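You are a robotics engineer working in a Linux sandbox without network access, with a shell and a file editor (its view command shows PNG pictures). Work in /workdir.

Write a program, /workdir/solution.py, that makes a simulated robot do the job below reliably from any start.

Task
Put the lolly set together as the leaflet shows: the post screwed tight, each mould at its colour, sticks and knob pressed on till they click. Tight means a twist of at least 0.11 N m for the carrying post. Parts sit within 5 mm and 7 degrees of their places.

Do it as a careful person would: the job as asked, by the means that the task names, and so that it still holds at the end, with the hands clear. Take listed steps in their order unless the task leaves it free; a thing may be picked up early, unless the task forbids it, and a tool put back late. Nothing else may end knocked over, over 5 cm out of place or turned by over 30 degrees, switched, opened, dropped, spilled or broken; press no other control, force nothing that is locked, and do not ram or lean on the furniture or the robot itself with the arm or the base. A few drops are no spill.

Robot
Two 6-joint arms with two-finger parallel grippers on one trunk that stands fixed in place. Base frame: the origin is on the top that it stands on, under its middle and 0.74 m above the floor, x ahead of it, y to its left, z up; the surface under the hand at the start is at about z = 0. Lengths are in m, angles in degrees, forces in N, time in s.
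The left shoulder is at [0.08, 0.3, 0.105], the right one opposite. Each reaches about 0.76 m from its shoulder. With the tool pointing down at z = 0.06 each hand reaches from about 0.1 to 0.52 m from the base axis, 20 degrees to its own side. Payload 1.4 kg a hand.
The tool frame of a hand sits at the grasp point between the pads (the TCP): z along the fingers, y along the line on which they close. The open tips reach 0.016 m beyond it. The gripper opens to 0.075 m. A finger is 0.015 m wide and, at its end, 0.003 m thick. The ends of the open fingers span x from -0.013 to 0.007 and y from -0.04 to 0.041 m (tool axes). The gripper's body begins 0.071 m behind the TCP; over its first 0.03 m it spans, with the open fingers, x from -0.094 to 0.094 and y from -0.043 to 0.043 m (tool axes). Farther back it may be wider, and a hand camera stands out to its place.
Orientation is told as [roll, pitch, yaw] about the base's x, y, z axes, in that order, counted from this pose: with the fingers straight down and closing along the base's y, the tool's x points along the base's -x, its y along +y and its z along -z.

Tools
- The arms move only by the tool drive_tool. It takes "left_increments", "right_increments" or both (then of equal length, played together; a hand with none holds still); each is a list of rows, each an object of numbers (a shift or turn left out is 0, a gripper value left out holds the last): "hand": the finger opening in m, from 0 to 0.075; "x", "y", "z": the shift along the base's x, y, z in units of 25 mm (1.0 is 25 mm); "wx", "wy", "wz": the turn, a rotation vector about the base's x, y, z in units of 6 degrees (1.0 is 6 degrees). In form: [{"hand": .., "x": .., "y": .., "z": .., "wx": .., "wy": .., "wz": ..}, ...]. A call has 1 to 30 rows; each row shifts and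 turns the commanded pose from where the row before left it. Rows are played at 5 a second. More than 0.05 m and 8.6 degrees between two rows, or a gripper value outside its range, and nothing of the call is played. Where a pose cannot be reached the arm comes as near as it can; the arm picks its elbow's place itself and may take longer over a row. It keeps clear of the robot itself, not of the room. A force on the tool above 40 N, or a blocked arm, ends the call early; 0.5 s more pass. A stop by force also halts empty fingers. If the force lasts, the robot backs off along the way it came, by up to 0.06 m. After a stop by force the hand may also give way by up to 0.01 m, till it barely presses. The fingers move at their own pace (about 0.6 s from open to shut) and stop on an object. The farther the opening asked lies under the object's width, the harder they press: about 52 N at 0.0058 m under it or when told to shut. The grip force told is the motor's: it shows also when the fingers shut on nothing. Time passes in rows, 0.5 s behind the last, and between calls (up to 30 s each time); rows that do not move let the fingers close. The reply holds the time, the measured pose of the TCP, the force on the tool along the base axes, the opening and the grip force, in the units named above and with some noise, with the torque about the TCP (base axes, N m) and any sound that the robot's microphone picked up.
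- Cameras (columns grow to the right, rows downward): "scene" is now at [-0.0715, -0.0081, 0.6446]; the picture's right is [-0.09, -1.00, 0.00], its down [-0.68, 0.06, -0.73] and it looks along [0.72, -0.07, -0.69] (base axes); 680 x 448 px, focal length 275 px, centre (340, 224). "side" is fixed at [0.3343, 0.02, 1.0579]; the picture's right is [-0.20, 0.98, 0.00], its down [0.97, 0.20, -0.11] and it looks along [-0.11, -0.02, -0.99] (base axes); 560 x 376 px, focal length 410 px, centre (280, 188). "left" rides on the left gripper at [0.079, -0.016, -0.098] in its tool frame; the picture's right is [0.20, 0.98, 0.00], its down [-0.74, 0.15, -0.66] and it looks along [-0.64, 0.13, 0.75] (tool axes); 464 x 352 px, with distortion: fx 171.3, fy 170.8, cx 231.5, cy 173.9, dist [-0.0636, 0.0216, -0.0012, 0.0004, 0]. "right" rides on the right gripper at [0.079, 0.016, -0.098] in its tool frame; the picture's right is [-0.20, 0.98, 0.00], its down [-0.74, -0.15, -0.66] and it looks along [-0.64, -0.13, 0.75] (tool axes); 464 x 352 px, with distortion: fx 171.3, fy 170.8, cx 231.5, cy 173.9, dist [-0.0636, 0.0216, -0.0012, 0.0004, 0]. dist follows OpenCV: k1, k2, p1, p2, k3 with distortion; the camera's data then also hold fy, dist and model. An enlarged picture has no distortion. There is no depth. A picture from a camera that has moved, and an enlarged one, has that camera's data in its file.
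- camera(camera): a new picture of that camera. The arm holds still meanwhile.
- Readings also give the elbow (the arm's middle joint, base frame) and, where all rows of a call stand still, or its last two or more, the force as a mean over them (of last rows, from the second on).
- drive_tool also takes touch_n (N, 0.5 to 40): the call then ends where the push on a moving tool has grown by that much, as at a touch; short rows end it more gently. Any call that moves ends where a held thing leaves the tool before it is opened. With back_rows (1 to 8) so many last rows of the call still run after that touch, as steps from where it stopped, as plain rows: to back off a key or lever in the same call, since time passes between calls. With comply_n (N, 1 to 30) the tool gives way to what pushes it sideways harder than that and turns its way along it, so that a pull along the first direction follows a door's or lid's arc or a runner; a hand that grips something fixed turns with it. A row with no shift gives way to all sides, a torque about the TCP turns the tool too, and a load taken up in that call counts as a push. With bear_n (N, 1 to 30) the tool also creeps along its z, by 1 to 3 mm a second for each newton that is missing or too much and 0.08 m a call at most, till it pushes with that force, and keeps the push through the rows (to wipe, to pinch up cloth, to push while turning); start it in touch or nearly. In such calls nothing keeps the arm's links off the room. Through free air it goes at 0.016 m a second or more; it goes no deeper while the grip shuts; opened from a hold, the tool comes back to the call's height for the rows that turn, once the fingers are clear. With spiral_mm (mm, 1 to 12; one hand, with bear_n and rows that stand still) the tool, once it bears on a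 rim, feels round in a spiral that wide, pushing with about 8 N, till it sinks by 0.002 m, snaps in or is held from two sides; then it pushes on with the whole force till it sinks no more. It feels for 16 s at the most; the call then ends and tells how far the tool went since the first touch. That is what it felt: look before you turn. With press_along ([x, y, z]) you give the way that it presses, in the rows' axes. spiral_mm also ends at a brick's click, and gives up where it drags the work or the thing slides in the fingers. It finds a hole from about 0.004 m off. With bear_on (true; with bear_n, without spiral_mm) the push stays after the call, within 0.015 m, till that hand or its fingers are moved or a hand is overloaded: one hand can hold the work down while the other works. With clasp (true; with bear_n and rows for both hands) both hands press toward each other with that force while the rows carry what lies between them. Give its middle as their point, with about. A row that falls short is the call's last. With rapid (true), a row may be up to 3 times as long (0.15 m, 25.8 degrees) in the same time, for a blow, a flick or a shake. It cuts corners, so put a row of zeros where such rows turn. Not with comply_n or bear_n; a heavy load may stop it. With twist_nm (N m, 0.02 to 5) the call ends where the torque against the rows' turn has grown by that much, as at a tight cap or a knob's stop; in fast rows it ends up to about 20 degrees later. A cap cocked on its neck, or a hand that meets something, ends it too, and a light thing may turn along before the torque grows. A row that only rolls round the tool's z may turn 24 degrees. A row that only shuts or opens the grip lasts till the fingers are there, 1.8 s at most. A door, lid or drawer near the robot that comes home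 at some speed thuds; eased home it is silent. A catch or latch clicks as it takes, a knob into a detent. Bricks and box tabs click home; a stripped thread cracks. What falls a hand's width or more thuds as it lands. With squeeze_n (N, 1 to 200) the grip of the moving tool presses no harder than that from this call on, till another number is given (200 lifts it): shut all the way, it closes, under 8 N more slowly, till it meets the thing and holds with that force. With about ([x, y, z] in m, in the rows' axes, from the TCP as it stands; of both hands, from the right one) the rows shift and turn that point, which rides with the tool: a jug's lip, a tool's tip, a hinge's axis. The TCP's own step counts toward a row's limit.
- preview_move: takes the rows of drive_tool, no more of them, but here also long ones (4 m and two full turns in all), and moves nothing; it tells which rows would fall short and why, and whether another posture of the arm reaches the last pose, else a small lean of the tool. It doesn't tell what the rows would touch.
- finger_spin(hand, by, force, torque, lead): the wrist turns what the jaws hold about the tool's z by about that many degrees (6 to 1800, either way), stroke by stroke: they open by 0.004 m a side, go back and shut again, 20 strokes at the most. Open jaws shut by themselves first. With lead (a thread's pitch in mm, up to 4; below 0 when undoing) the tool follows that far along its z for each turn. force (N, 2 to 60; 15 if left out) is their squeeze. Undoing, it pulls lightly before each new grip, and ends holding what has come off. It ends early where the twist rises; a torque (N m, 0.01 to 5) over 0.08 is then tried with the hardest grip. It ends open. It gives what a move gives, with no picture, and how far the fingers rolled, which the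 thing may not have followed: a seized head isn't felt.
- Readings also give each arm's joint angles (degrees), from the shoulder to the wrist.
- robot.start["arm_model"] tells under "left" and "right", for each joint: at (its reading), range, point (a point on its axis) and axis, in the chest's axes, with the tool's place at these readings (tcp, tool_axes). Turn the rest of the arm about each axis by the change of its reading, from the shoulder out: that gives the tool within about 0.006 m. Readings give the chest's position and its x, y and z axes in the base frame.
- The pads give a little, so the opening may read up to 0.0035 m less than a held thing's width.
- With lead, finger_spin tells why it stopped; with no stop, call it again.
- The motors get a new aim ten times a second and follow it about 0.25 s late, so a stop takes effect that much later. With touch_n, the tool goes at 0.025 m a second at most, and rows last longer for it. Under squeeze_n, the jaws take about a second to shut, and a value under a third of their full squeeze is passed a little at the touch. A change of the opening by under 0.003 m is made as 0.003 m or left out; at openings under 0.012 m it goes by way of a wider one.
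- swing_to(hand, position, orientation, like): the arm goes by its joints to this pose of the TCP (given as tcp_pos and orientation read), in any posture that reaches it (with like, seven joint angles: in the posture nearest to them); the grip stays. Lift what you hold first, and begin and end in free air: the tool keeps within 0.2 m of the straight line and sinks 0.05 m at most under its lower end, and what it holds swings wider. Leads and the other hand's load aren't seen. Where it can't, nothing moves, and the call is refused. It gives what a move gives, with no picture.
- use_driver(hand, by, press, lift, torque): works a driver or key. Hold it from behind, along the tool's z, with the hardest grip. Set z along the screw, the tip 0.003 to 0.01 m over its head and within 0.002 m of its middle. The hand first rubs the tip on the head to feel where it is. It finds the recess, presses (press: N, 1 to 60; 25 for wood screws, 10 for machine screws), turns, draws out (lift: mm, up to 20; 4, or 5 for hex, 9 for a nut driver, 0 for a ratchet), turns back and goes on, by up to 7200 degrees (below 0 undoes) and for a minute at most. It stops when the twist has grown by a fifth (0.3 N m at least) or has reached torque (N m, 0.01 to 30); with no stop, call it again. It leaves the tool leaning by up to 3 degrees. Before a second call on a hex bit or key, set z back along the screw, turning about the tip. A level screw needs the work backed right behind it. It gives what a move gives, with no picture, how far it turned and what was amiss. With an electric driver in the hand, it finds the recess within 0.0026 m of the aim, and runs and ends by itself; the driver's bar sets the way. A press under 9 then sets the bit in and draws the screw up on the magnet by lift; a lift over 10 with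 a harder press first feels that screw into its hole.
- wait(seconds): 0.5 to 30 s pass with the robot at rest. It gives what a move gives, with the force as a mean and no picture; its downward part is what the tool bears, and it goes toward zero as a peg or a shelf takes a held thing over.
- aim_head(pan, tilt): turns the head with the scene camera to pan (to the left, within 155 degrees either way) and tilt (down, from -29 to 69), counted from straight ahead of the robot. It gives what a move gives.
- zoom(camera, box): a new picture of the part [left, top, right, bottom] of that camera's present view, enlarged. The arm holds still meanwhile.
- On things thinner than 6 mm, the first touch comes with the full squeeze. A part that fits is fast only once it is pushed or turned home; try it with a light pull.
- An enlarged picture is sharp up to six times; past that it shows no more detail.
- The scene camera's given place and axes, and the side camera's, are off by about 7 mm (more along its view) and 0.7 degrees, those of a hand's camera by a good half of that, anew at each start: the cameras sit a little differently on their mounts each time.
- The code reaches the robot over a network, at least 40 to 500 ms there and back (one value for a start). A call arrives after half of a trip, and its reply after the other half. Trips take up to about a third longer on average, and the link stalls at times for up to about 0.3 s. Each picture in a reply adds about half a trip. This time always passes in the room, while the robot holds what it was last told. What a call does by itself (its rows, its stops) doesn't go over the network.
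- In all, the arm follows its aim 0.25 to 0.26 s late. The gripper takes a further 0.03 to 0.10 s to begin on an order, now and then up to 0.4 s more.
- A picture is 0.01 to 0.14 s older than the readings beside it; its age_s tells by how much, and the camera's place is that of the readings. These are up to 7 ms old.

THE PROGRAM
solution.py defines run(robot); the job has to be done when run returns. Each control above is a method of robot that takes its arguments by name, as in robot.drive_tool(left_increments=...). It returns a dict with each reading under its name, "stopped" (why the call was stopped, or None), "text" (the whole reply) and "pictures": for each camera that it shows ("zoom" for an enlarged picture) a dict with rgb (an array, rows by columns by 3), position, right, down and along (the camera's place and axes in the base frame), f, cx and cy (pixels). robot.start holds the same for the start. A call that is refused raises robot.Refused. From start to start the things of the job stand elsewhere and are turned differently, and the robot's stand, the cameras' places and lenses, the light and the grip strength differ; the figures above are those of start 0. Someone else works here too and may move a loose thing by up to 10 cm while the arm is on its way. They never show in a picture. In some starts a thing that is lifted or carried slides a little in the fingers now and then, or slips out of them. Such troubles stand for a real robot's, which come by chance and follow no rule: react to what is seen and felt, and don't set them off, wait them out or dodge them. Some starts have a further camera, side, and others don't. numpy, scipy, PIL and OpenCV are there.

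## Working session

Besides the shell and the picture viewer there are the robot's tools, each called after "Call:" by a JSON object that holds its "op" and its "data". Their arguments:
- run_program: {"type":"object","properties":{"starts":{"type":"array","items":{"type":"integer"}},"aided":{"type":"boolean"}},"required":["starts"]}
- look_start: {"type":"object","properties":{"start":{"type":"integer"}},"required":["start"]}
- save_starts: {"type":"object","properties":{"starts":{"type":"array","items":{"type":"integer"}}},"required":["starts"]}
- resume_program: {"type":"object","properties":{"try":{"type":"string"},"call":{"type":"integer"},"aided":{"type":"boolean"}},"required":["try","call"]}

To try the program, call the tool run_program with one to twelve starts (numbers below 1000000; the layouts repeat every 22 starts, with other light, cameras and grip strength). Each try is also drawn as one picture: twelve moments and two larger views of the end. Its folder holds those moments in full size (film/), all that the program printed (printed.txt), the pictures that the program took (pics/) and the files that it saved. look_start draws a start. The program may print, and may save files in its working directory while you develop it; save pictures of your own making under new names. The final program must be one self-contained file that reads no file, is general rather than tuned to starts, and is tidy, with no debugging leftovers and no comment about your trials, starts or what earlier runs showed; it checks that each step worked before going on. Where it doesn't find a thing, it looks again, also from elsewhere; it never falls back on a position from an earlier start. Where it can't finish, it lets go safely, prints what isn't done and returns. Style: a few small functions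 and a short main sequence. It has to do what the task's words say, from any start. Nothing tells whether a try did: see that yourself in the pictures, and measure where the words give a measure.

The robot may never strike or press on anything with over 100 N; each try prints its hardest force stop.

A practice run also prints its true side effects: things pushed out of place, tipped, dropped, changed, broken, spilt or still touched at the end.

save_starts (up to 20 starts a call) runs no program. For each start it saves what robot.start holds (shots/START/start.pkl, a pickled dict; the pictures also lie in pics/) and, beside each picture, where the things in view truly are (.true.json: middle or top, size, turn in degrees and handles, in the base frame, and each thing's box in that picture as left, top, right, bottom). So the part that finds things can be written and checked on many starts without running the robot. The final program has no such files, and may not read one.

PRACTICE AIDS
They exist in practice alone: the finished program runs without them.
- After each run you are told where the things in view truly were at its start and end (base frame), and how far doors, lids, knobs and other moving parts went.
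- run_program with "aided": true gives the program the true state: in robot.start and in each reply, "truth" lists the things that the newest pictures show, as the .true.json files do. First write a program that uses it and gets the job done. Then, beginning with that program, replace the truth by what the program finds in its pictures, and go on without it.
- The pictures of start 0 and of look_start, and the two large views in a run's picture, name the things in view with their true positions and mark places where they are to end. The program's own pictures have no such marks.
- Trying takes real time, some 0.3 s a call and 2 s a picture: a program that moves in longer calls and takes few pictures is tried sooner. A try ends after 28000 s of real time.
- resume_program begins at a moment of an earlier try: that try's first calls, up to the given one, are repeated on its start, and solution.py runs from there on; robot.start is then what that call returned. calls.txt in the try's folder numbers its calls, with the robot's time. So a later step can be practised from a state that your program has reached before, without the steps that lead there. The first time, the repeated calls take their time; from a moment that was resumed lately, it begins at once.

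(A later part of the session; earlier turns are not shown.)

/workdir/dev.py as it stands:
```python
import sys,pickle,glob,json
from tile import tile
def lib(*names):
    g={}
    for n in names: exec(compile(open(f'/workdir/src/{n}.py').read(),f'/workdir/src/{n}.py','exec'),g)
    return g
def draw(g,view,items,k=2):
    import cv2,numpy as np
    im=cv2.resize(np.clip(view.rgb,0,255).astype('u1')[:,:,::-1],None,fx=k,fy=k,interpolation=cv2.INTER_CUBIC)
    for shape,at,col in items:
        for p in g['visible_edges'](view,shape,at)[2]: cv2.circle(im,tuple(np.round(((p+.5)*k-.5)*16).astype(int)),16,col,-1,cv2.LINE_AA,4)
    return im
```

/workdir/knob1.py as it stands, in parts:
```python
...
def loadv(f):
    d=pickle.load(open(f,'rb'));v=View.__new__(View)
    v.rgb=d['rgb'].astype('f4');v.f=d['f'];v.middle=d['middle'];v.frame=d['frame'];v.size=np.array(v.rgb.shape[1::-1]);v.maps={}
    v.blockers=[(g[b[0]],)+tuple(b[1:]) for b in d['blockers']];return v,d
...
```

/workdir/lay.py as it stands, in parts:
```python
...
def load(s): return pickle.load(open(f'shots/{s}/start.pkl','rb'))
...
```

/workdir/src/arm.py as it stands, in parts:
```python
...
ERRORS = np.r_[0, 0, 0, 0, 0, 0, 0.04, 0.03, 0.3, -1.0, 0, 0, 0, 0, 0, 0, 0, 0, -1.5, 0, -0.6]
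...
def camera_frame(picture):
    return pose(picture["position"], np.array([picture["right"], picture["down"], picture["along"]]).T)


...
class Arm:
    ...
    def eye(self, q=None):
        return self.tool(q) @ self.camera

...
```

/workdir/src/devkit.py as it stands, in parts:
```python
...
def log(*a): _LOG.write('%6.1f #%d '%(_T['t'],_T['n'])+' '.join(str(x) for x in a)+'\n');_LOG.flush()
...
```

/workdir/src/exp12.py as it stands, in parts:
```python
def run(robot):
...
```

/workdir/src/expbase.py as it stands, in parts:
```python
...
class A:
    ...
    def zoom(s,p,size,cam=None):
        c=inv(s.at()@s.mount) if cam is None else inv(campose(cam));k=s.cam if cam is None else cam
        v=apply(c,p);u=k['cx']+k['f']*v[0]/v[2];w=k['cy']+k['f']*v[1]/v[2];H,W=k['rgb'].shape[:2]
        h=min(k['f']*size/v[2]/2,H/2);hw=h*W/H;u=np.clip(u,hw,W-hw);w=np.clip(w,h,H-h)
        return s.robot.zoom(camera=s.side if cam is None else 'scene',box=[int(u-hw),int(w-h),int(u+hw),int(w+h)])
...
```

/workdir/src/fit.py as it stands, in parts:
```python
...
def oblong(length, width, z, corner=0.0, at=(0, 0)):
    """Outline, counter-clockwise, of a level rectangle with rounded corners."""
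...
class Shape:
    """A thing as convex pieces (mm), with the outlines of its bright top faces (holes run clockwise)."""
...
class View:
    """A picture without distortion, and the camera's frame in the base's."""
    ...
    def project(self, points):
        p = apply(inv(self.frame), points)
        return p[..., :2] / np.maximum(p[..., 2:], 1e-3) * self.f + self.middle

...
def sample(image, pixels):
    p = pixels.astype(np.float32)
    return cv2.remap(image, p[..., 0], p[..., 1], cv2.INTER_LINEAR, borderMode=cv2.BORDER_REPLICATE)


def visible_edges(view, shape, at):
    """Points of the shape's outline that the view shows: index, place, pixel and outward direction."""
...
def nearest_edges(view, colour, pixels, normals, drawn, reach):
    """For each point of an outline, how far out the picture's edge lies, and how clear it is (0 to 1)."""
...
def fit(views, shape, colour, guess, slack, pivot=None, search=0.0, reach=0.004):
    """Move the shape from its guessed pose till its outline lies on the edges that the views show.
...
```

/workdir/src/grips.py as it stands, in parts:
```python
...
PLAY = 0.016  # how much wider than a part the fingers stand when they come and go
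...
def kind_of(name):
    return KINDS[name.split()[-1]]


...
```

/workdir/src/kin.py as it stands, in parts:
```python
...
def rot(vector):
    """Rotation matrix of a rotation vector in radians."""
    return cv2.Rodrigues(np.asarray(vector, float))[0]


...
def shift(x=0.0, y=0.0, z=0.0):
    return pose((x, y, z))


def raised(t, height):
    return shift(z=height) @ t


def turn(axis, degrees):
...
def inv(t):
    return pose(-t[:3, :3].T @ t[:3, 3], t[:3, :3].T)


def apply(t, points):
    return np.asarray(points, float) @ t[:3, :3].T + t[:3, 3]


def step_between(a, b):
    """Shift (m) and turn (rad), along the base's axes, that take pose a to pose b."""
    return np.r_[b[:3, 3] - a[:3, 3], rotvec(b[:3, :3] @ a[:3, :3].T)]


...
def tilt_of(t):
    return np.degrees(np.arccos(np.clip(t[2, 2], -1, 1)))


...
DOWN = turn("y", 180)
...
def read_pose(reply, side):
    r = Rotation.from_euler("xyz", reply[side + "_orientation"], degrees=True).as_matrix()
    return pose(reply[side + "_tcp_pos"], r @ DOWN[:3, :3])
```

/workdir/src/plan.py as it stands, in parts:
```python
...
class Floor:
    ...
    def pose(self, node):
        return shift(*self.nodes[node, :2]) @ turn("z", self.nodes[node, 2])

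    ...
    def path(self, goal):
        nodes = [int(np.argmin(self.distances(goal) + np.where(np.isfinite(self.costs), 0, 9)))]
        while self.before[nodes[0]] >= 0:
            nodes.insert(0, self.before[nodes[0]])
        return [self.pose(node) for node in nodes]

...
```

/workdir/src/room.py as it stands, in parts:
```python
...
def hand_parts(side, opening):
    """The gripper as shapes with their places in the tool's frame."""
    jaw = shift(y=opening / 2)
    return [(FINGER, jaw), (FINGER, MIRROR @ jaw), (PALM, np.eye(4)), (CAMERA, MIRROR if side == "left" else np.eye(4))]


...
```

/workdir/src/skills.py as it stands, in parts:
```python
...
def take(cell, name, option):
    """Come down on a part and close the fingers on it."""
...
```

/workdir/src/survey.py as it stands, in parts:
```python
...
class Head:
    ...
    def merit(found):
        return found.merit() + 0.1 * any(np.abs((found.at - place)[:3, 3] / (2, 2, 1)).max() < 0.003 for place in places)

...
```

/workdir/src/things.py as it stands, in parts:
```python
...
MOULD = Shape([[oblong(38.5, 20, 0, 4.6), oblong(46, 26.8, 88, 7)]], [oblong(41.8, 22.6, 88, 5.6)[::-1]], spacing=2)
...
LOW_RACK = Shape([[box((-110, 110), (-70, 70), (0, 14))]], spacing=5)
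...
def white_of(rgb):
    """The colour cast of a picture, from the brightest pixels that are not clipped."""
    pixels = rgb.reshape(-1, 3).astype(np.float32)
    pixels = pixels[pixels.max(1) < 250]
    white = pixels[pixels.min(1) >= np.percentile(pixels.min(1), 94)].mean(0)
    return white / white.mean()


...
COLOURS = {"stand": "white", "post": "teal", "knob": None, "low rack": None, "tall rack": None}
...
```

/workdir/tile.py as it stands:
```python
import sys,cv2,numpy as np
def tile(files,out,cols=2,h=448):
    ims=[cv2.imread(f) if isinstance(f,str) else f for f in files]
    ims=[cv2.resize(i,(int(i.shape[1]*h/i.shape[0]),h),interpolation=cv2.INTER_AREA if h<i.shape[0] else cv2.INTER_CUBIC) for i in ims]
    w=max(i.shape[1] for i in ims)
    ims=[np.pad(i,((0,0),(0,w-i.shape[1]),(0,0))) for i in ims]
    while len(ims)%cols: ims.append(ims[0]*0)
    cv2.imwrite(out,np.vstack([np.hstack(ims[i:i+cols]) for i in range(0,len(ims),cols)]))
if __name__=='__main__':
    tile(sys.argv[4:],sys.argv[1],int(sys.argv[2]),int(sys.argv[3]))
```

```bash
cd /workdir && for s in 7 4; do f=runs/020_start$s/log.txt; for c in red blue; do n=$(grep -n "LOWER.*$c stick" $f | tail -1| cut -d: -f1); sed -n "$((n)),$((n+14))p" $f | sed 's/  */ /g; s/\[ /[/g' | cut -c1-150 | awk '{print} /LET_GO/{exit}'; done; done
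```

```text
1322.2 #603 > LOWER right:red stick (307.3 -59.6 93.9 y136.4 t0.5) 0.0070
1325.0 #604 slid r z192 [0.1 0.6 -0.9 | -0.0 -0.1 -0.1] F[2. 0.6 1.1] M[0.02 0. 0. ] dq[-0.12 -0.03 -0.18 0.25 -0.15 -0.14] w22.2 push 0
1329.5 #605 slid r z134 [0.3 0.2 11.2 | 1.2 -1.3 0.2] F[-0.2 -0.9 4.6] M[-0.05 0.06 0.02] dq[0.02 1.41 0.69 -0.38 0.04 0.21] w22.2 push 0
1344.5 #610 slid r z121 [1.0 1.6 0.8 | 0.2 -0.3 0.1] F[-1.3 -1.3 4.6] M[-0.04 0.01 0. ] dq[-0.11 -0.09 0.22 0.2 -0.06 0.05] w22.2 push 0
1346.7 #611 REPLY drive_tool None {'heard': 'snap'}
1346.7 #611 slid r z120 [1.0 1.9 0.0 | 0.2 -0.1 0.2] F[-2. -2.4 4.6] M[-0.02 -0.01 0.02] dq[-0.11 -0.24 0.24 0.22 0.03 0.06] w22.2 push 0
1349.0 #612 slid r z120 [1.0 1.7 -1.4 | 0.0 -0.0 0.2] F[-0.1 -0.1 7. ] M[-0.07 -0.01 -0.04] dq[-0.09 0.18 0.67 0.85 0.16 0.05] w22.2 push 2
1349.0 #612 < lower -0.0014 57.4s
1349.0 #612 > PRESS_HOME right:red stick
1351.2 #613 slid r z118 [0.3 0.3 0.2 | 0.1 -0.1 0.0] F[-0.8 0.7 7. ] M[-0.08 0.06 -0.02] dq[0. -0. 0.03 0.07 0.01 -0. ] w22.2 push 0
1351.2 #613 < press_home True 5.6s
1351.2 #613 > LET_GO right:red stick
1846.3 #821 > LOWER right:blue stick (255.1 -13.0 94.0 y-44.0 t0.4) 0.0070
1849.2 #822 slid r z190 [-0.6 0.3 -0.4 | 0.1 0.0 0.0] F[-0.5 -1.2 -0.9] M[-0.01 0. 0.02] dq[-0.07 0.07 -0.15 0.13 0.04 -0.08] w22.2 push 0
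1853.6 #823 slid r z132 [1.4 0.8 12.7 | 1.4 -1.1 -0.0] F[-1. -0.5 5.5] M[-0.2 0.16 -0.04] dq[0.05 1.23 1.02 -0.51 -0.16 0.15] w22.2 push 0
1868.3 #828 slid r z119 [2.8 4.7 3.1 | 1.3 -0.5 -0.1] F[0.5 0.7 5.6] M[0.01 -0.03 0.01] dq[0.13 -0.15 0.07 1.47 0.2 -0.19] w22.2 push 0
1870.5 #829 slid r z118 [2.6 5.0 3.6 | 1.3 -0.7 -0.2] F[0.9 1.1 6.6] M[0.02 -0.05 -0.03] dq[-0.05 -0.12 0.11 1.46 -0.07 -0.24] w22.2 push 0
1872.8 #830 REPLY drive_tool None {'heard': 'snap'}
1872.8 #830 slid r z118 [2.3 4.0 -0.9 | 0.8 -0.2 -0.3] F[-0.4 1.7 8.5] M[0.03 -0.09 -0.03] dq[0.04 0.04 0.5 3.47 -0.14 -0.34] w22.2 push 2
1872.8 #830 < lower -0.0009 62.7s
1872.8 #830 > PRESS_HOME right:blue stick
1875.1 #831 slid r z117 [1.0 0.9 -0.2 | 0.2 -0.1 -0.1] F[0.3 -0.5 7.4] M[-0.06 0. -0.03] dq[0.03 -0.17 -0.02 0.39 -0.08 -0.03] w22.2 push 0
1875.1 #831 < press_home True 4.9s
1875.1 #831 > LET_GO right:blue stick
1452.2 #605 > LOWER right:red stick (343.9 -63.1 93.9 y141.3 t0.6) 0.0070
1455.7 #606 slid r z191 [-0.2 -0.5 -1.4 | -0.3 0.2 -0.1] F[2.3 1.9 1.7] M[-0.03 0.04 -0.01] dq[-0.01 -0.18 -0.04 -0.13 -0.13 -0.04] w22.2 push 0
1460.4 #607 slid r z133 [0.2 -0.3 10.9 | 0.8 -1.1 -0.3] F[0. 0.3 3.4] M[-0.06 0.03 -0.01] dq[0.04 1.16 0.79 -0.55 -0.14 -0.22] w22.2 push 0
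1476.2 #612 slid r z120 [1.7 0.4 2.3 | 0.3 -0.3 0.0] F[-0.5 -0.7 6.6] M[-0.07 0.03 -0.05] dq[0.16 0.03 0.42 -0.03 0.15 0.16] w22.2 push 0
1478.7 #613 REPLY drive_tool None {'heard': 'snap'}
1478.7 #613 slid r z119 [1.3 1.1 0.3 | 0.2 -0.2 0.1] F[0. -0.5 6. ] M[-0.05 0.07 -0.03] dq[0.03 -0.09 0.12 0.28 0.11 0.14] w22.2 push 0
1481.2 #614 slid r z119 [1.3 1.3 -0.8 | 0.1 0.0 0.1] F[-1.5 -0.7 8. ] M[-0.01 0. -0.02] dq[0. 0.26 0.86 0.6 0.04 0.07] w22.2 push 2
1481.2 #614 < lower -0.0008 59.4s
1481.2 #614 > PRESS_HOME right:red stick
1483.6 #615 slid r z118 [0.2 0.4 0.3 | -0.2 0.1 0.1] F[-0.2 0.1 6.8] M[-0.02 0.03 0. ] dq[-0.05 -0.27 0.44 -0.36 -0.03 0.06] w22.2 push 0
1483.6 #615 < press_home True 5.8s
1483.6 #615 > LET_GO right:red stick
2010.7 #819 > LOWER right:blue stick (234.0 3.7 93.9 y-37.7 t0.5) 0.0070
2014.2 #820 slid r z189 [0.1 1.5 0.9 | 0.2 -0.1 0.2] F[0.4 -0.2 -1.1] M[0.01 -0.02 -0.01] dq[-0.07 -0.11 0.17 0.18 0.09 0.08] w22.2 push 0
2018.9 #821 slid r z131 [1.4 2.4 12.7 | 1.7 -1.1 0.3] F[-2. -1.3 2.2] M[-0.12 0.06 0.05] dq[0.08 1.17 0.85 0.04 0.17 0.27] w22.2 push 0
2034.5 #826 slid r z118 [2.3 5.0 2.5 | 1.1 -0.5 -0.1] F[1.6 1.6 5.8] M[-0.06 0.03 0.01] dq[-0.05 -0.3 0.15 1.36 -0. -0.24] w22.2 push 0
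2037.0 #827 slid r z117 [3.2 3.8 2.3 | 1.1 -0.4 -0.2] F[0.3 1.5 6.7] M[0. 0. -0.01] dq[0.25 -0.24 0.09 1.28 0.17 -0.18] w22.2 push 0
2039.4 #828 REPLY drive_tool None {'heard': 'snap'}
2039.4 #828 slid r z117 [2.6 3.8 -1.2 | 0.7 -0.3 -0.1] F[0.2 -0.7 8.4] M[-0.02 0.05 0. ] dq[0.09 0.02 0.51 3.47 -0.13 -0.02] w22.2 push 2
2039.4 #828 < lower -0.0012 57.3s
2039.4 #828 > PRESS_HOME right:blue stick
2041.9 #829 slid r z116 [0.4 1.1 0.3 | -0.0 0.0 0.0] F[-0.1 -0.8 7. ] M[-0.07 0.02 0.02] dq[-0.04 -0.25 0.27 -0.03 -0.03 -0.03] w22.2 push 0
2041.9 #829 < press_home True 6.0s
2041.9 #829 > LET_GO right:blue stick
```

```bash
cd /workdir && cat knob1.py | head -30; cat bias2.py; grep -h "fit hand.*mould" runs/020_start{2,7,4}/log.txt | awk '{print $4,$5,$6,$8,$10,$12}' | head -40 | column -c 200
```

```text
from dev import *
import numpy as np,cv2
g=lib('kin','fit','things','arm','room');globals().update(g)
def loadv(f):
    d=pickle.load(open(f,'rb'));v=View.__new__(View)
    v.rgb=d['rgb'].astype('f4');v.f=d['f'];v.middle=d['middle'];v.frame=d['frame'];v.size=np.array(v.rgb.shape[1::-1]);v.maps={}
    v.blockers=[(g[b[0]],)+tuple(b[1:]) for b in d['blockers']];return v,d
if __name__=='__main__':
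    ims=[]
    for n in (6,7):
        v,d=loadv(f'runs/015_start16/v00{n}.pkl');print(v.f,v.size)
        ims.append(draw(g,v,[(KNOB,d['at'],(0,0,255))],2))
        ims.append(cv2.resize(np.clip(v.rgb,0,255).astype('u1')[:,:,::-1],None,fx=2,fy=2,interpolation=cv2.INTER_CUBIC))
    tile(ims,'/tmp/a.png',2,600)
from knob1 import *
import glob
V=[loadv(f) for f in sorted(glob.glob('runs/01[5678]*/v*.pkl'))];V=[(v,d) for v,d in V if d['tag'].endswith('post') and d['truth'] is not None]
for r1,r2,r3,top in ((8.1,13,5,136),(8,12.8,5,136),(7.9,13,5,136),(7.9,12.8,4.8,136),(7.8,12.8,4.8,135.8),(7.8,12.7,4.8,135.8)):
    sh=Shape([[ring(r1,0),ring(r1,95)],[ring(r2,94.4,8),ring(r2,124.6,8)],[ring(r3,124),ring(r3,top-1.4),ring(r3-1.4,top)]],spacing=2);out=[];n=0
    for v,d in V:
        c=pose(sh.centre);r=fit([v],sh,'teal',d['at'],(8,8,8,2,2,4),pose(apply(d['at'],sh.centre)));n+=r.share
        ray=unit(apply(r.at,sh.centre)-v.frame[:3,3]);out.append(1000*ray@step_between(d['truth']@c,r.at@c)[:3])
    print(r1,r2,r3,top,'share %.3f'%(n/len(V)),'mean %.1f sd %.1f'%(np.mean(out),np.std(out)),np.round(out).astype(int))bash: column: command not found
```

```bash
cd /workdir && cat > mould1.py <<'E'
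from knob1 import *
import glob
V=[(f,)+loadv(f) for f in sorted(glob.glob('runs/020*/v*.pkl'))];V=[x for x in V if x[2]['tag'].endswith('mould') and x[2]['pivot'] is not None]
if __name__=='__main__':
  print(len(V),[(f[9:-4],d['tag'][:3]) for f,v,d in V])
  ims=[]
  for f,v,d in V[::max(1,len(V)//6)][:6]:
    ims.append(draw(g,v,[(MOULD,d['at'],(0,0,255))],2))
  tile(ims,'/tmp/a.png',3,520)
E
python3 mould1.py
```

```text
17 [('start3/v048', 'yel'), ('start3/v054', 'ora'), ('start4/v045', 'yel'), ('start4/v052', 'ora'), ('start4/v093', 'pur'), ('start4/v105', 'gre'), ('start4/v106', 'gre'), ('start5/v036', 'yel'), ('start5/v037', 'yel'), ('start5/v045', 'yel'), ('start5/v053', 'yel'), ('start5/v061', 'yel'), ('start5/v069', 'yel'), ('start5/v077', 'yel'), ('start5/v085', 'yel'), ('start7/v109', 'gre'), ('start7/v110', 'gre')]
```

View /tmp/a.png

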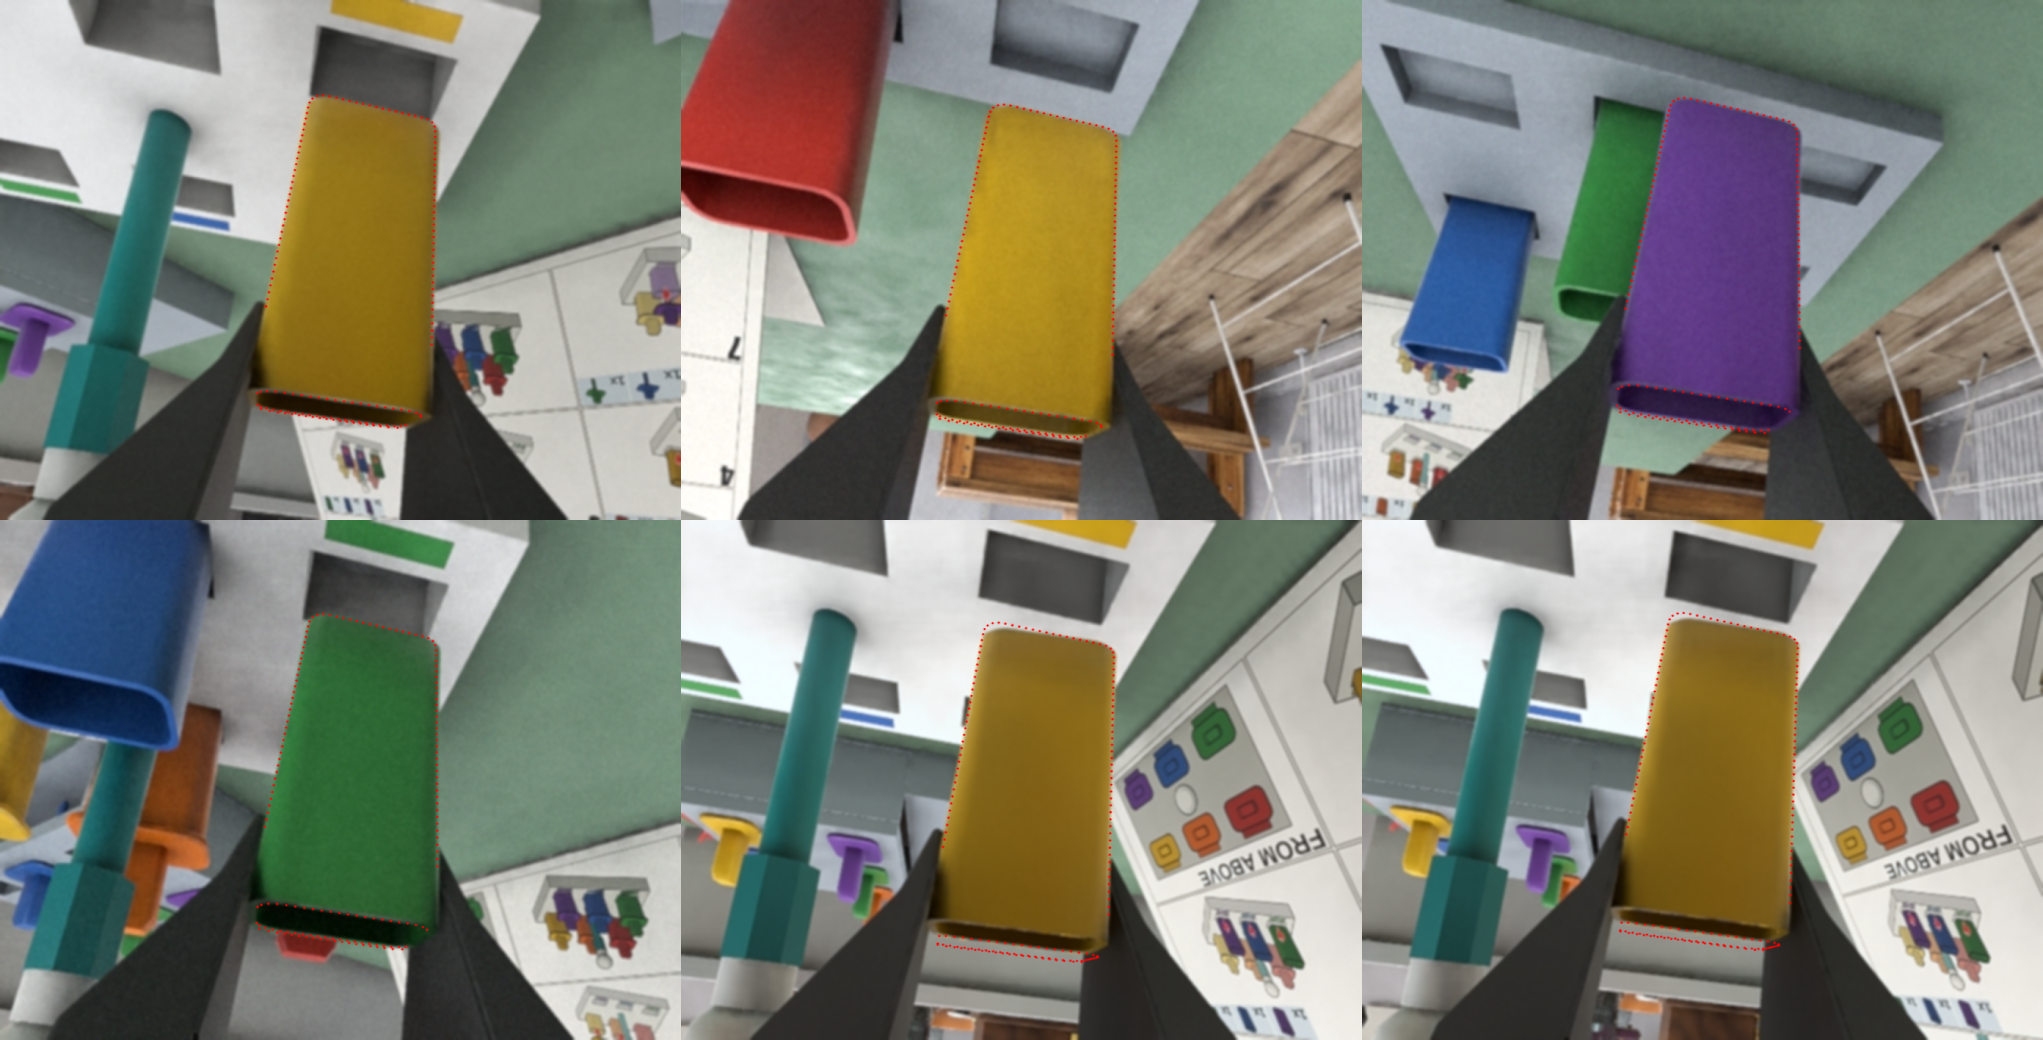

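```bash
cd /workdir && cat > mould2.py <<'E'
from mould1 import *
for f,v,d in V[::2]:
    at=d['at'];eye=apply(inv(at),v.frame[:3,3]);s=np.sign(eye[1])
    pts=apply(at,np.array([(0,s*(10+3.4*z/88),z) for z in (-3,-1.5,0,1,2,3,5,8,15,40)])/1000);rgb=sample(v.rgb,v.project(pts)[None])
    h=cv2.cvtColor(rgb,cv2.COLOR_RGB2HSV)[0];print(f[9:-4],d['tag'][:3],'S',h[:,1].round(2),'H',h[3:,0].round())
import glob
im=cv2.imread(sorted(glob.glob('runs/020_start2/d*hand*yellow_mould.jpg'))[-1]);cv2.imwrite('/tmp/a.png',im)
print(sorted(glob.glob('runs/020_start2/d*hand*yellow_mould.jpg')))
E
python3 mould2.py; grep -n "yellow mould" runs/020_start2/log.txt | sed 's/  */ /g' | cut -c1-170 | head -14
```

```text
start3/v048 yel S [0.03 0.06 0.41 0.62 0.72 0.74 0.77 0.82 0.81 0.84] H [41. 42. 42. 42. 43. 45. 45.]
start4/v045 yel S [0.09 0.07 0.29 0.64 0.75 0.75 0.75 0.76 0.77 0.81] H [43. 44. 44. 44. 45. 45. 46.]
start4/v093 pur S [0.11 0.11 0.22 0.44 0.51 0.53 0.53 0.52 0.53 0.55] H [265. 267. 267. 268. 267. 268. 268.]
start4/v106 gre S [0.02 0.04 0.24 0.4  0.44 0.45 0.45 0.52 0.55 0.54] H [125. 125. 125. 124. 126. 127. 126.]
start5/v037 yel S [0.01 0.01 0.13 0.52 0.67 0.69 0.7  0.73 0.79 0.83] H [40. 41. 41. 41. 41. 43. 43.]
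start5/v053 yel S [0.01 0.01 0.13 0.47 0.64 0.66 0.69 0.73 0.78 0.82] H [39. 41. 41. 41. 41. 42. 43.]
start5/v069 yel S [0.02 0.01 0.16 0.5  0.65 0.68 0.7  0.74 0.79 0.83] H [39. 41. 41. 41. 41. 43. 43.]
start5/v085 yel S [0.01 0.02 0.25 0.6  0.67 0.69 0.72 0.77 0.79 0.82] H [41. 41. 41. 41. 42. 43. 43.]
start7/v110 gre S [0.06 0.07 0.27 0.41 0.44 0.44 0.48 0.51 0.55 0.57] H [126. 126. 125. 126. 126. 126. 126.]
['runs/020_start2/d048_hand1_yellow_mould.jpg', 'runs/020_start2/d049_hand1_yellow_mould.jpg', 'runs/020_start2/d050_hand14_yellow_mould.jpg', 'runs/020_start2/d051_hand1_yellow_mould.jpg', 'runs/020_start2/d054_hand1_yellow_mould.jpg']
11: 15.3 #18 fit locate 1.1s yellow mould pic 6 share 0.99 n 165/167 moved [-0.8 -0.7 -0.0 | 0.0 -0.1 0.5] vs truth [0.7 10.7 0.0 | 0.1 -0.0 0.3]
290: 882.4 #422 > FETCH yellow mould
291: 882.4 #422 > BEST_STATION [yellow mould orange mould red mould]
292: 882.4 #422 > TAKE yellow mould left tilt20 w27 cost1.6
295: 904.8 #430 fit hand1 yellow mould pic 48 share 0.95 n 167/175 moved [0.5 -0.9 1.7 | -0.4 -0.6 0.3] vs truth [1.2 9.9 1.8 | -0.4 -0.7 0.6]
298: 911.4 #433 fit hand1 yellow mould pic 49 share 0.90 n 128/142 moved [-0.1 -0.4 -0.2 | 0.1 0.2 -0.1] vs truth [1.1 9.4 1.6 | -0.3 -0.5 0.6]
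300: 928.7 #440 fit hand14 yellow mould pic 50 share 0.74 n 111/151 moved [-0.1 -0.8 1.3 | -0.5 0.5 0.1] vs truth [1.0 8.8 2.1 | -0.8 0.5 0.5]
301: 928.7 #440 > DELIVER left:yellow mould
302: 928.7 #441 > INSERT left:yellow mould
304: 942.6 #446 fit hand1 yellow mould pic 51 share 0.83 n 126/151 moved [0.2 0.0 0.0 | 0.1 -0.2 0.1] vs truth [-0.4 10.1 0.8 | 0.2 -0.7 -179.7]
306: 942.6 #447 > LOWER left:yellow mould (388.6 1.1 5.9 y-0.7 t0.0) 0.0280
313: 969.1 #456 TROUBLE in insert the yellow mould does not go into its seat
315: 969.1 #456 > FREE_HAND left:yellow mould
321: 984.5 #465 > DELIVER left:yellow mould
```

```bash
cd /workdir && grep -c "zoom" runs/020_start2/calls.txt; ls runs/020_start2/pics/*zoom.png | wc -l; grep zoom runs/020_start2/calls.txt | tail -12 | awk '{printf $1" "}'; echo; ls runs/020_start2/pics/*zoom.png | tail -12 | xargs -n1 basename | tr '\n' ' '; cat $(ls runs/020_start2/pics/*zoom.json | tail -1); cat dev.py | head -40
```

```text
111
111
433 440 441 446 447 462 463 464 465 466 471 472 
487_zoom.png 494_zoom.png 495_zoom.png 500_zoom.png 501_zoom.png 517_zoom.png 518_zoom.png 519_zoom.png 520_zoom.png 521_zoom.png 526_zoom.png 527_zoom.png {"position": [0.2802, -0.0253, 0.204], "right": [-0.2464, 0.9586, -0.1432], "down": [0.4674, 0.247, 0.8488], "along": [0.849, 0.1423, -0.5089], "f": 164.3, "cx": 231.8, "cy": 174.2, "age_s": 0.038}import sys,pickle,glob,json
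from tile import tile
def lib(*names):
    g={}
    for n in names: exec(compile(open(f'/workdir/src/{n}.py').read(),f'/workdir/src/{n}.py','exec'),g)
    return g
def draw(g,view,items,k=2):
    import cv2,numpy as np
    im=cv2.resize(np.clip(view.rgb,0,255).astype('u1')[:,:,::-1],None,fx=k,fy=k,interpolation=cv2.INTER_CUBIC)
    for shape,at,col in items:
        for p in g['visible_edges'](view,shape,at)[2]: cv2.circle(im,tuple(np.round(((p+.5)*k-.5)*16).astype(int)),16,col,-1,cv2.LINE_AA,4)
    return im
```

```bash
cd /workdir && cat > heldset.py <<'E'
# camera-frame views of held parts from run folders
from dev import *
import numpy as np,cv2,re,os
from PIL import Image
g=lib('kin','fit','things','arm','room','grips');globals().update(g)
st=pickle.load(open('shots/0/start.pkl','rb'))
MOUNT={s:inv(read_pose(st,s))@camera_frame(st['pictures'][s]) for s in('left','right')}
def held_views(run,what):
    calls=[int(l.split()[0]) for l in open(run+'/calls.txt') if 'zoom' in l];pics=sorted(glob.glob(run+'/pics/*zoom.png'),key=lambda f:int(os.path.basename(f).split('_')[0]))
    if len(calls)!=len(pics): return
    pic=dict(zip(calls,pics));L=open(run+'/log.txt').read().split('\n');white={}
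    for i,l in enumerate(L):
        m=re.search(r'> TAKE +(.*) (left|right) tilt(\d+) w(\d+)',l)
        if m: take=m.groups()
        if '> INSERT' in l and what in l:
            fl=next((x for x in L[i:i+5] if 'fit hand' in x),None)
            if not fl or take[0] not in l: continue
            n=int(re.search(r'#(\d+)',fl).group(1));j=json.load(open(pic[n][:-3]+'json'));j['rgb']=np.array(Image.open(pic[n]).convert('RGB'))
            side=take[1];err=re.search(r'errors \[(.*?)\] \[(.*?)\]',open(run+'/log.txt').read())
            e=np.array(err.group(1 if side=='left' else 2).split(),float) if err else ERRORS
            cam=MOUNT[side]@pose(e[10:13]/1000,rot(np.radians(e[13:16])))
            v=View(j,cam,white_of(j['rgb']));kind=kind_of(take[0])
            gr=min((x for x in kind.grips if abs(x.width*1000-int(take[3]))<.8),key=lambda x:abs(tilt_of(x.tools[0]@DOWN)-int(take[2]))+x.cost*.01)
            v.blockers=[(s,a,.0015) for s,a in hand_parts(side,gr.width)[:2]]
            yield run[-7:]+' '+take[0]+' t%s w%s'%take[2:],v,take[0],inv(gr.tools[0])
E
cat > mould3.py <<'E'
from heldset import *
V=[x for r in sorted(glob.glob('runs/020*')) for x in held_views(r,'mould')];print(len(V))
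def best(v,name,at,sh):
    fs=[fit([v],sh,COLOURS[name],turn('y',l)@at@turn('z',y),(3,.7,3,1.5,4,3),np.eye(4),.004) for l in(0,-3,3) for y in (0,-6,6)]
    return max(fs,key=lambda f:f.merit())
if __name__=='__main__':
  out=[]
  for tag,v,name,at in V:
    f=best(v,name,at,MOULD);out.append(f.at);print(tag,'%.2f %d'%(f.share,f.shown),(step_between(at,f.at)*np.r_[[1000]*3,[57.3]*3]).round(1))
  pickle.dump(out,open('/tmp/mouldfits.pkl','wb'))
E
time python3 mould3.py
```

```text
27
start10 yellow mould t5 w46 0.75 164 [ 0.6 -0.   1.1 -0.1  0.2 -0.3]
start10 orange mould t50 w46 0.87 119 [ 1.9  1.2  0.5  0.1 -0.4  0.8]
start10 red mould t20 w27 0.72 151 [-0.1 -1.1  1.9  1.3  1.   1.1]
_start2 yellow mould t20 w27 0.86 145 [-2.3  0.2  1.1  0.3 -0.3  2.4]
_start2 yellow mould t20 w27 0.85 152 [-2.4  0.5  0.7 -1.  -1.7 -0.7]
_start3 yellow mould t35 w46 0.69 172 [-1.4 -1.   2.3  0.1 -1.  -0.6]
_start3 orange mould t45 w46 0.74 116 [ 0.3 -0.6 -2.2 -0.1  1.8 -0.2]
_start3 red mould t30 w46 0.74 178 [ 1.  -0.1  0.7 -2.8  0.2 -4.9]
_start4 yellow mould t35 w46 0.71 170 [-2.  -0.1  1.2 -0.2 -1.5 -0.5]
_start4 orange mould t45 w46 0.75 114 [ 1.3 -1.5 -2.   0.2  2.3 -1. ]
_start4 red mould t20 w27 0.94 148 [-1.1  0.3  0.5  0.1 -0.1  0.8]
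_start4 purple mould t30 w46 0.76 170 [-0.  -0.5  0.9  0.3  0.5 -0.3]
_start4 blue mould t50 w46 0.90 111 [-1.6 -0.3  1.6 -0.  -1.1 -0.2]
_start4 green mould t30 w46 0.63 175 [ 1.3 -0.   0.5 -2.7  1.4 -4.7]
_start5 yellow mould t35 w46 0.74 176 [-1.  -1.3  1.4 -2.8  0.3 -5.5]
_start5 yellow mould t35 w46 0.73 176 [-0.8 -1.1  1.  -2.9  0.3 -5.3]
_start5 yellow mould t35 w46 0.71 177 [-0.6 -1.   0.9 -2.9  0.5 -5.1]
_start5 yellow mould t35 w46 0.70 177 [-0.4 -0.8  0.7 -2.9  0.6 -4.9]
_start5 yellow mould t35 w46 0.71 177 [-0.1 -0.7  0.4 -3.   0.8 -4.9]
_start5 yellow mould t35 w46 0.72 177 [ 0.1 -0.6  0.3 -3.   1.  -4.8]
_start5 yellow mould t35 w46 0.67 177 [ 0.9 -1.  -2.9 -3.   1.9 -5.3]
_start7 yellow mould t35 w46 0.77 178 [ 1.9 -0.6 -1.1 -3.1  1.7 -5. ]
_start7 orange mould t50 w46 0.86 115 [-2.6 -1.4  0.9  0.1 -2.  -1. ]
_start7 red mould t35 w46 0.75 170 [-0.8 -0.8  1.   0.3 -0.5 -0.3]
_start7 purple mould t35 w46 0.78 169 [-1.  -1.4  1.1  0.6  0.1 -0.7]
_start7 blue mould t50 w46 0.92 113 [-2.5 -0.9  1.3  0.1 -1.9 -0.5]
_start7 green mould t35 w46 0.67 180 [ 4.5 -0.4 -4.9 -3.   0.5 -4.8]
real	0m7.388s
user	0m7.293s
sys	0m0.206s
```

```bash
cd /workdir && cat > mould4.py <<'E'
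from mould3 import *
V=[x for x in V if 'start5' not in x[0]]
def mk(p): return Shape([[oblong(p[0],p[1],0,p[2]),oblong(p[3],p[4],88,p[5])]],[oblong(p[6],p[7],88,p[8])[::-1]],spacing=2)
def resid(sh,show=False):
    R={};tot=[]
    for tag,v,name,at in V:
        f=fit([v],sh,COLOURS[name],at,(3,.7,3,.7,4,.7),np.eye(4),.004);idx,pts,pix,nor=visible_edges(v,sh,f.at)
        sc=v.f/np.linalg.norm(pts-v.frame[:3,3],axis=1)/1000
        m,c=nearest_edges(v,COLOURS[name],pix,nor,sh.drawn[idx],5);m=m/sc;z=sh.points[idx,2]*1000
        grp=np.where(sh.drawn[idx],'inner',np.where(z<.1,'bottom',np.where(z>87.9,'top',np.where(z<25,'side0',np.where(z<55,'side1','side2')))))
        for k in set(grp): R.setdefault((tag[-3:],k),[]).append((np.median(m[(grp==k)&(c>.2)]) if ((grp==k)&(c>.2)).any() else np.nan,(c[grp==k]>.2).mean(),(grp==k).sum()))
        tot.append(f.share)
    if show:
        for k in sorted(R): a=np.array(R[k]);print(*k,'res %.2f sd %.2f clear %.2f n %.0f'%(np.nanmean(a[:,0]),np.nanstd(a[:,0]),a[:,1].mean(),a[:,2].mean()))
    return np.mean(tot)
p=[38.5,20,4.6,46,26.8,7,41.8,22.6,5.6]
print(resid(mk(p),True))
for k in range(9):
    print(k,[round(resid(mk([x+d*(i==k) for i,x in enumerate(p)])),3) for d in (-1,-.5,.5,1)])
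E
time python3 mould4.py 2>&1 | grep -v Warn
```

```text
27
w27 bottom res -1.06 sd 1.31 clear 0.56 n 20
w27 inner res -0.05 sd 0.07 clear 0.72 n 43
w27 side0 res -0.04 sd 0.18 clear 0.97 n 24
w27 side1 res -0.02 sd 0.04 clear 1.00 n 28
w27 side2 res 0.01 sd 0.06 clear 1.00 n 24
w27 top res -0.09 sd 0.10 clear 0.95 n 10
w46 bottom res -0.10 sd 0.08 clear 0.93 n 22
w46 inner res 0.11 sd 0.18 clear 0.52 n 58
w46 side0 res 0.45 sd 0.17 clear 0.99 n 25
w46 side1 res 0.07 sd 0.07 clear 1.00 n 31
w46 side2 res 0.12 sd 0.13 clear 1.00 n 14
w46 top res -0.39 sd 0.31 clear 0.96 n 20
0.7512816467827615
0 [np.float64(0.685), np.float64(0.716), np.float64(0.785), np.float64(0.804)]
1 [np.float64(0.755), np.float64(0.752), np.float64(0.743), np.float64(0.732)]
2 [np.float64(0.775), np.float64(0.761), np.float64(0.738), np.float64(0.736)]
3 [np.float64(0.72), np.float64(0.73), np.float64(0.763), np.float64(0.779)]
4 [np.float64(0.736), np.float64(0.741), np.float64(0.752), np.float64(0.756)]
5 [np.float64(0.766), np.float64(0.759), np.float64(0.742), np.float64(0.74)]
6 [np.float64(0.75), np.float64(0.755), np.float64(0.75), np.float64(0.755)]
7 [np.float64(0.756), np.float64(0.752), np.float64(0.756), np.float64(0.757)]
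8 [np.float64(0.746), np.float64(0.756), np.float64(0.76), np.float64(0.757)]
real	0m21.411s
user	0m21.153s
sys	0m0.287s
```

```bash
cd /workdir && nproc && python3 - <<'E'
s=open('heldset.py').read()
s=s.replace("def held_views(run,what):","def held_views(run,what,mode='INSERT'):")
s=s.replace("if '> INSERT' in l and what in l:","if '> '+mode in l and what in l:").replace("L[i:i+5]","L[i:i+6]")
s=s.replace("""            yield run""","""            if mode=='TAKE':
                at=inv(raised(gr.tools[0],kind.lift));v.blockers=[(s,a,.0015) for s,a in hand_parts(side,gr.width+PLAY)[:2]]+[(LOW_RACK,at@shift(z=-.0045),0)]
                yield run[-7:]+' '+take[0]+' t%s s%s'%take[2:],v,take[0],at;continue
            yield run""")
open('heldset.py','w').write(s)
E
cat > mould5.py <<'E'
from mould3 import *
from scipy.optimize import minimize
from multiprocessing import Pool
V=[x for x in V if 'start5' not in x[0]]+[x for r in sorted(glob.glob('runs/020*')) for x in held_views(r,'mould','TAKE')]
def mk(p): return Shape([[oblong(p[0],p[1],0,p[2]),oblong(p[3],p[4],88,p[5])]],[oblong(p[6],p[7],88,p[8])[::-1]],spacing=2)
p0=np.array([38.5,20,4.6,46,26.8,7,41.8,22.6,5.6])
W=[]
for tag,v,name,at in V:
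    held=' w' in tag;f=fit([v],MOULD,COLOURS[name],at,(3,.7,3,.7,4,.7) if held else (8,8,8,2,2,2),np.eye(4) if held else None,.004 if held else .012)
    if f.share>.6: W.append((tag,v,name,at if held else f.at,held))
def one(a):
    p,k=a;tag,v,name,at,held=W[k];sh=mk(p)
    f=fit([v],sh,COLOURS[name],at,(3,.7,3,.7,4,.7) if held else (8,8,8,1,1,1),np.eye(4) if held else None,.004*held);idx,pts,pix,nor=visible_edges(v,sh,f.at)
    sc=v.f/np.linalg.norm(pts-v.frame[:3,3],axis=1)/1000;m,c=nearest_edges(v,COLOURS[name],pix,nor,sh.drawn[idx],4);return np.mean((c>.2)/(1+(m/sc/.2)**2)),f.share
if __name__=='__main__':
  print(len(V),len(W))
  with Pool(4) as pool:
    def cost(p): return -np.mean([r[0] for r in pool.map(one,[(p,k) for k in range(len(W))])])
    p=p0+np.array([1,0,0,.3,0,0,0,0,0]);r=minimize(cost,p,method='Nelder-Mead',options=dict(initial_simplex=np.vstack([p,p+.6*np.eye(9)]),maxfev=260))
    print(cost(p0),r.fun,r.x.round(2))
    for q in (p0,r.x): print(np.round([x[1] for x in pool.map(one,[(q,k) for k in range(len(W))])],2))
E
time OMP_NUM_THREADS=1 python3 mould5.py 2>&1 | grep -v Warn
```

```text
2
Still running in the background as job /tmp/bash_jobs.1000/dcad378c1399 (pid 6575).
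```

```bash
cd /workdir && ls runs/020_start3/film shots/3 shots/3/pics; python3 tile.py /tmp/t.png 3 420 runs/020_start3/film/11* shots/3/pics/*scene.png shots/5/pics/*scene.png shots/0/pics/*side.png shots/11/pics/*scene.png shots/13/pics/*scene.png
```

```text
runs/020_start3/film:
00_0s.png
01_42s.png
02_82s.png
03_142s.png
04_206s.png
05_323s.png
06_454s.png
07_663s.png
08_783s.png
09_965s.png
10_1130s.png
11_1396s.png

shots/3:
pics
start.pkl

shots/3/pics:
000_left.json
000_left.png
000_left.true.json
000_right.json
000_right.png
000_right.true.json
000_scene.json
000_scene.png
000_scene.true.json
000_side.json
000_side.png
000_side.true.json
```

View /tmp/t.png

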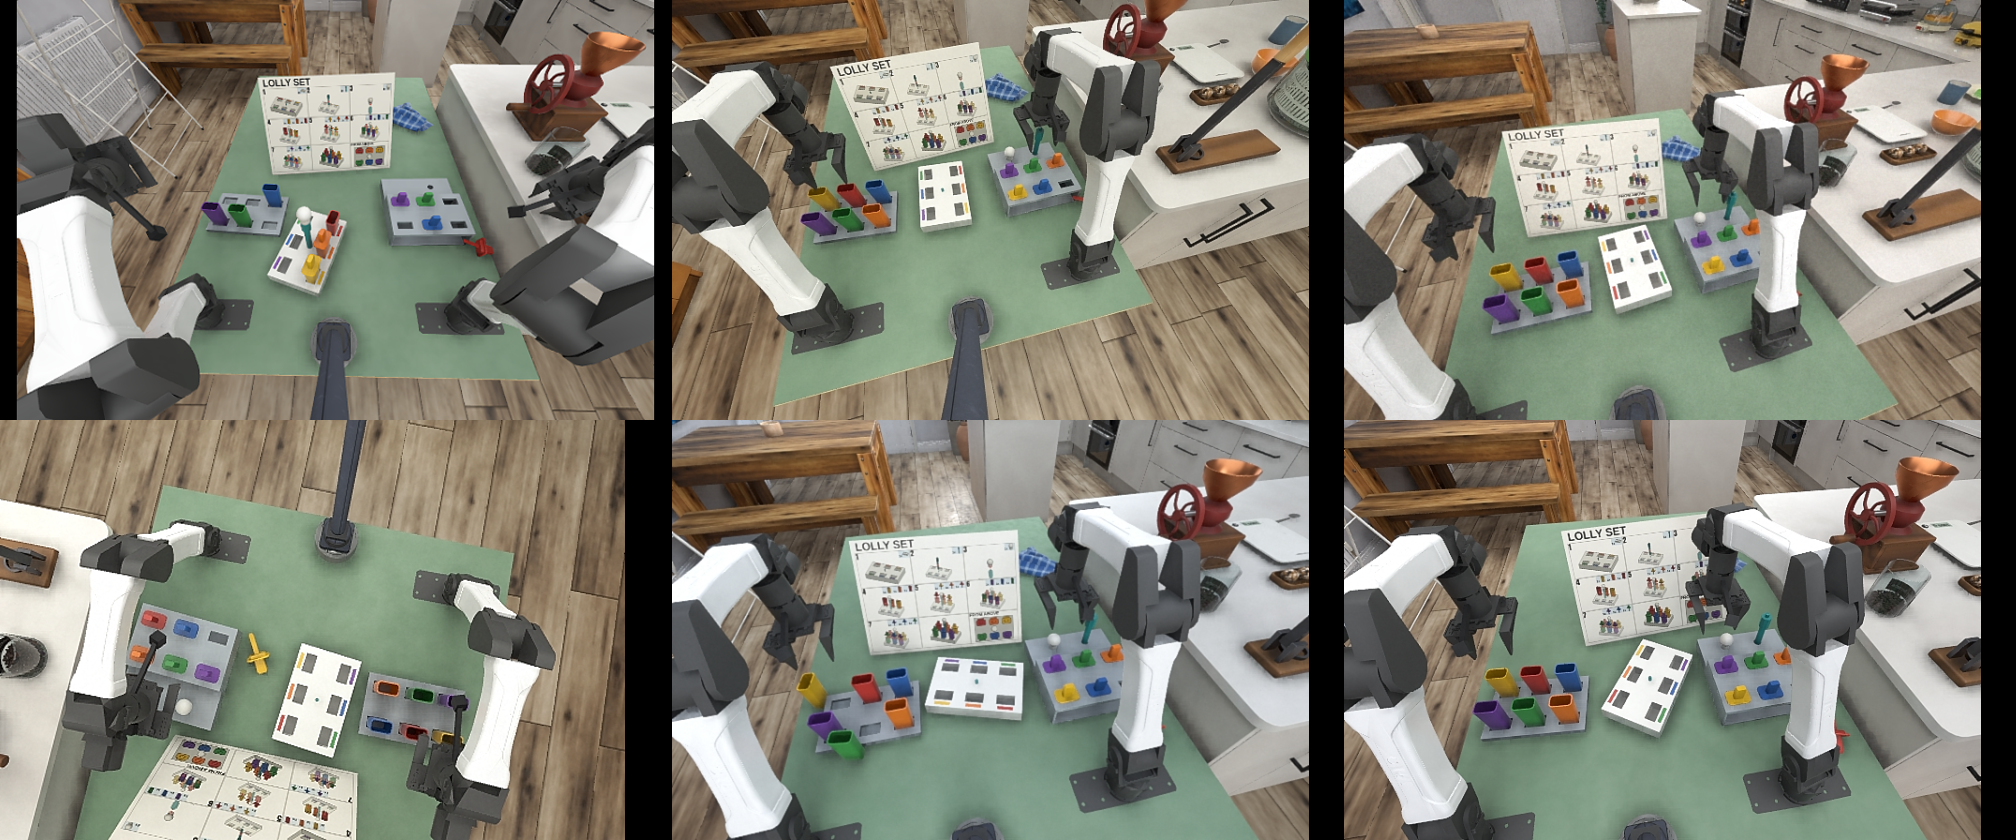

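```bash
cd /workdir && cat > counter.py <<'E'
from dev import *
import numpy as np,cv2
g=lib('kin','fit','things','arm');globals().update(g)
ims=[]
for s in map(int,sys.argv[1:]):
    st=pickle.load(open(f'shots/{s}/start.pkl','rb'))
    for c in('scene','side'):
        if c not in st['pictures']: continue
        p=st['pictures'][c];v=View(p,camera_frame(p));im=cv2.resize(p['rgb'][:,:,::-1].copy(),None,fx=2,fy=2,interpolation=cv2.INTER_CUBIC)
        def line(a,b,col): 
            P=v.project(np.linspace(a,b,30))*2;[cv2.circle(im,tuple(map(int,q)),2,col,-1) for q in P]
        line((-.1,-.45,0),(.8,-.45,0),(0,0,255));line((-.1,.45,0),(.8,.45,0),(0,0,255))
        line((.15,-.5,.17),(.8,-.5,.17),(255,0,0));line((.15,-.5,.17),(.15,-.9,.17),(255,0,0))
        ims.append(im[:,im.shape[1]//2-100:] if c=='scene' else im)
tile(ims,'/tmp/a.png',4,520)
E
python3 counter.py 0 3 5 11 13 14 12; cat /tmp/bash_jobs.1000/dcad378c1399/stdout
```

```text
2
```

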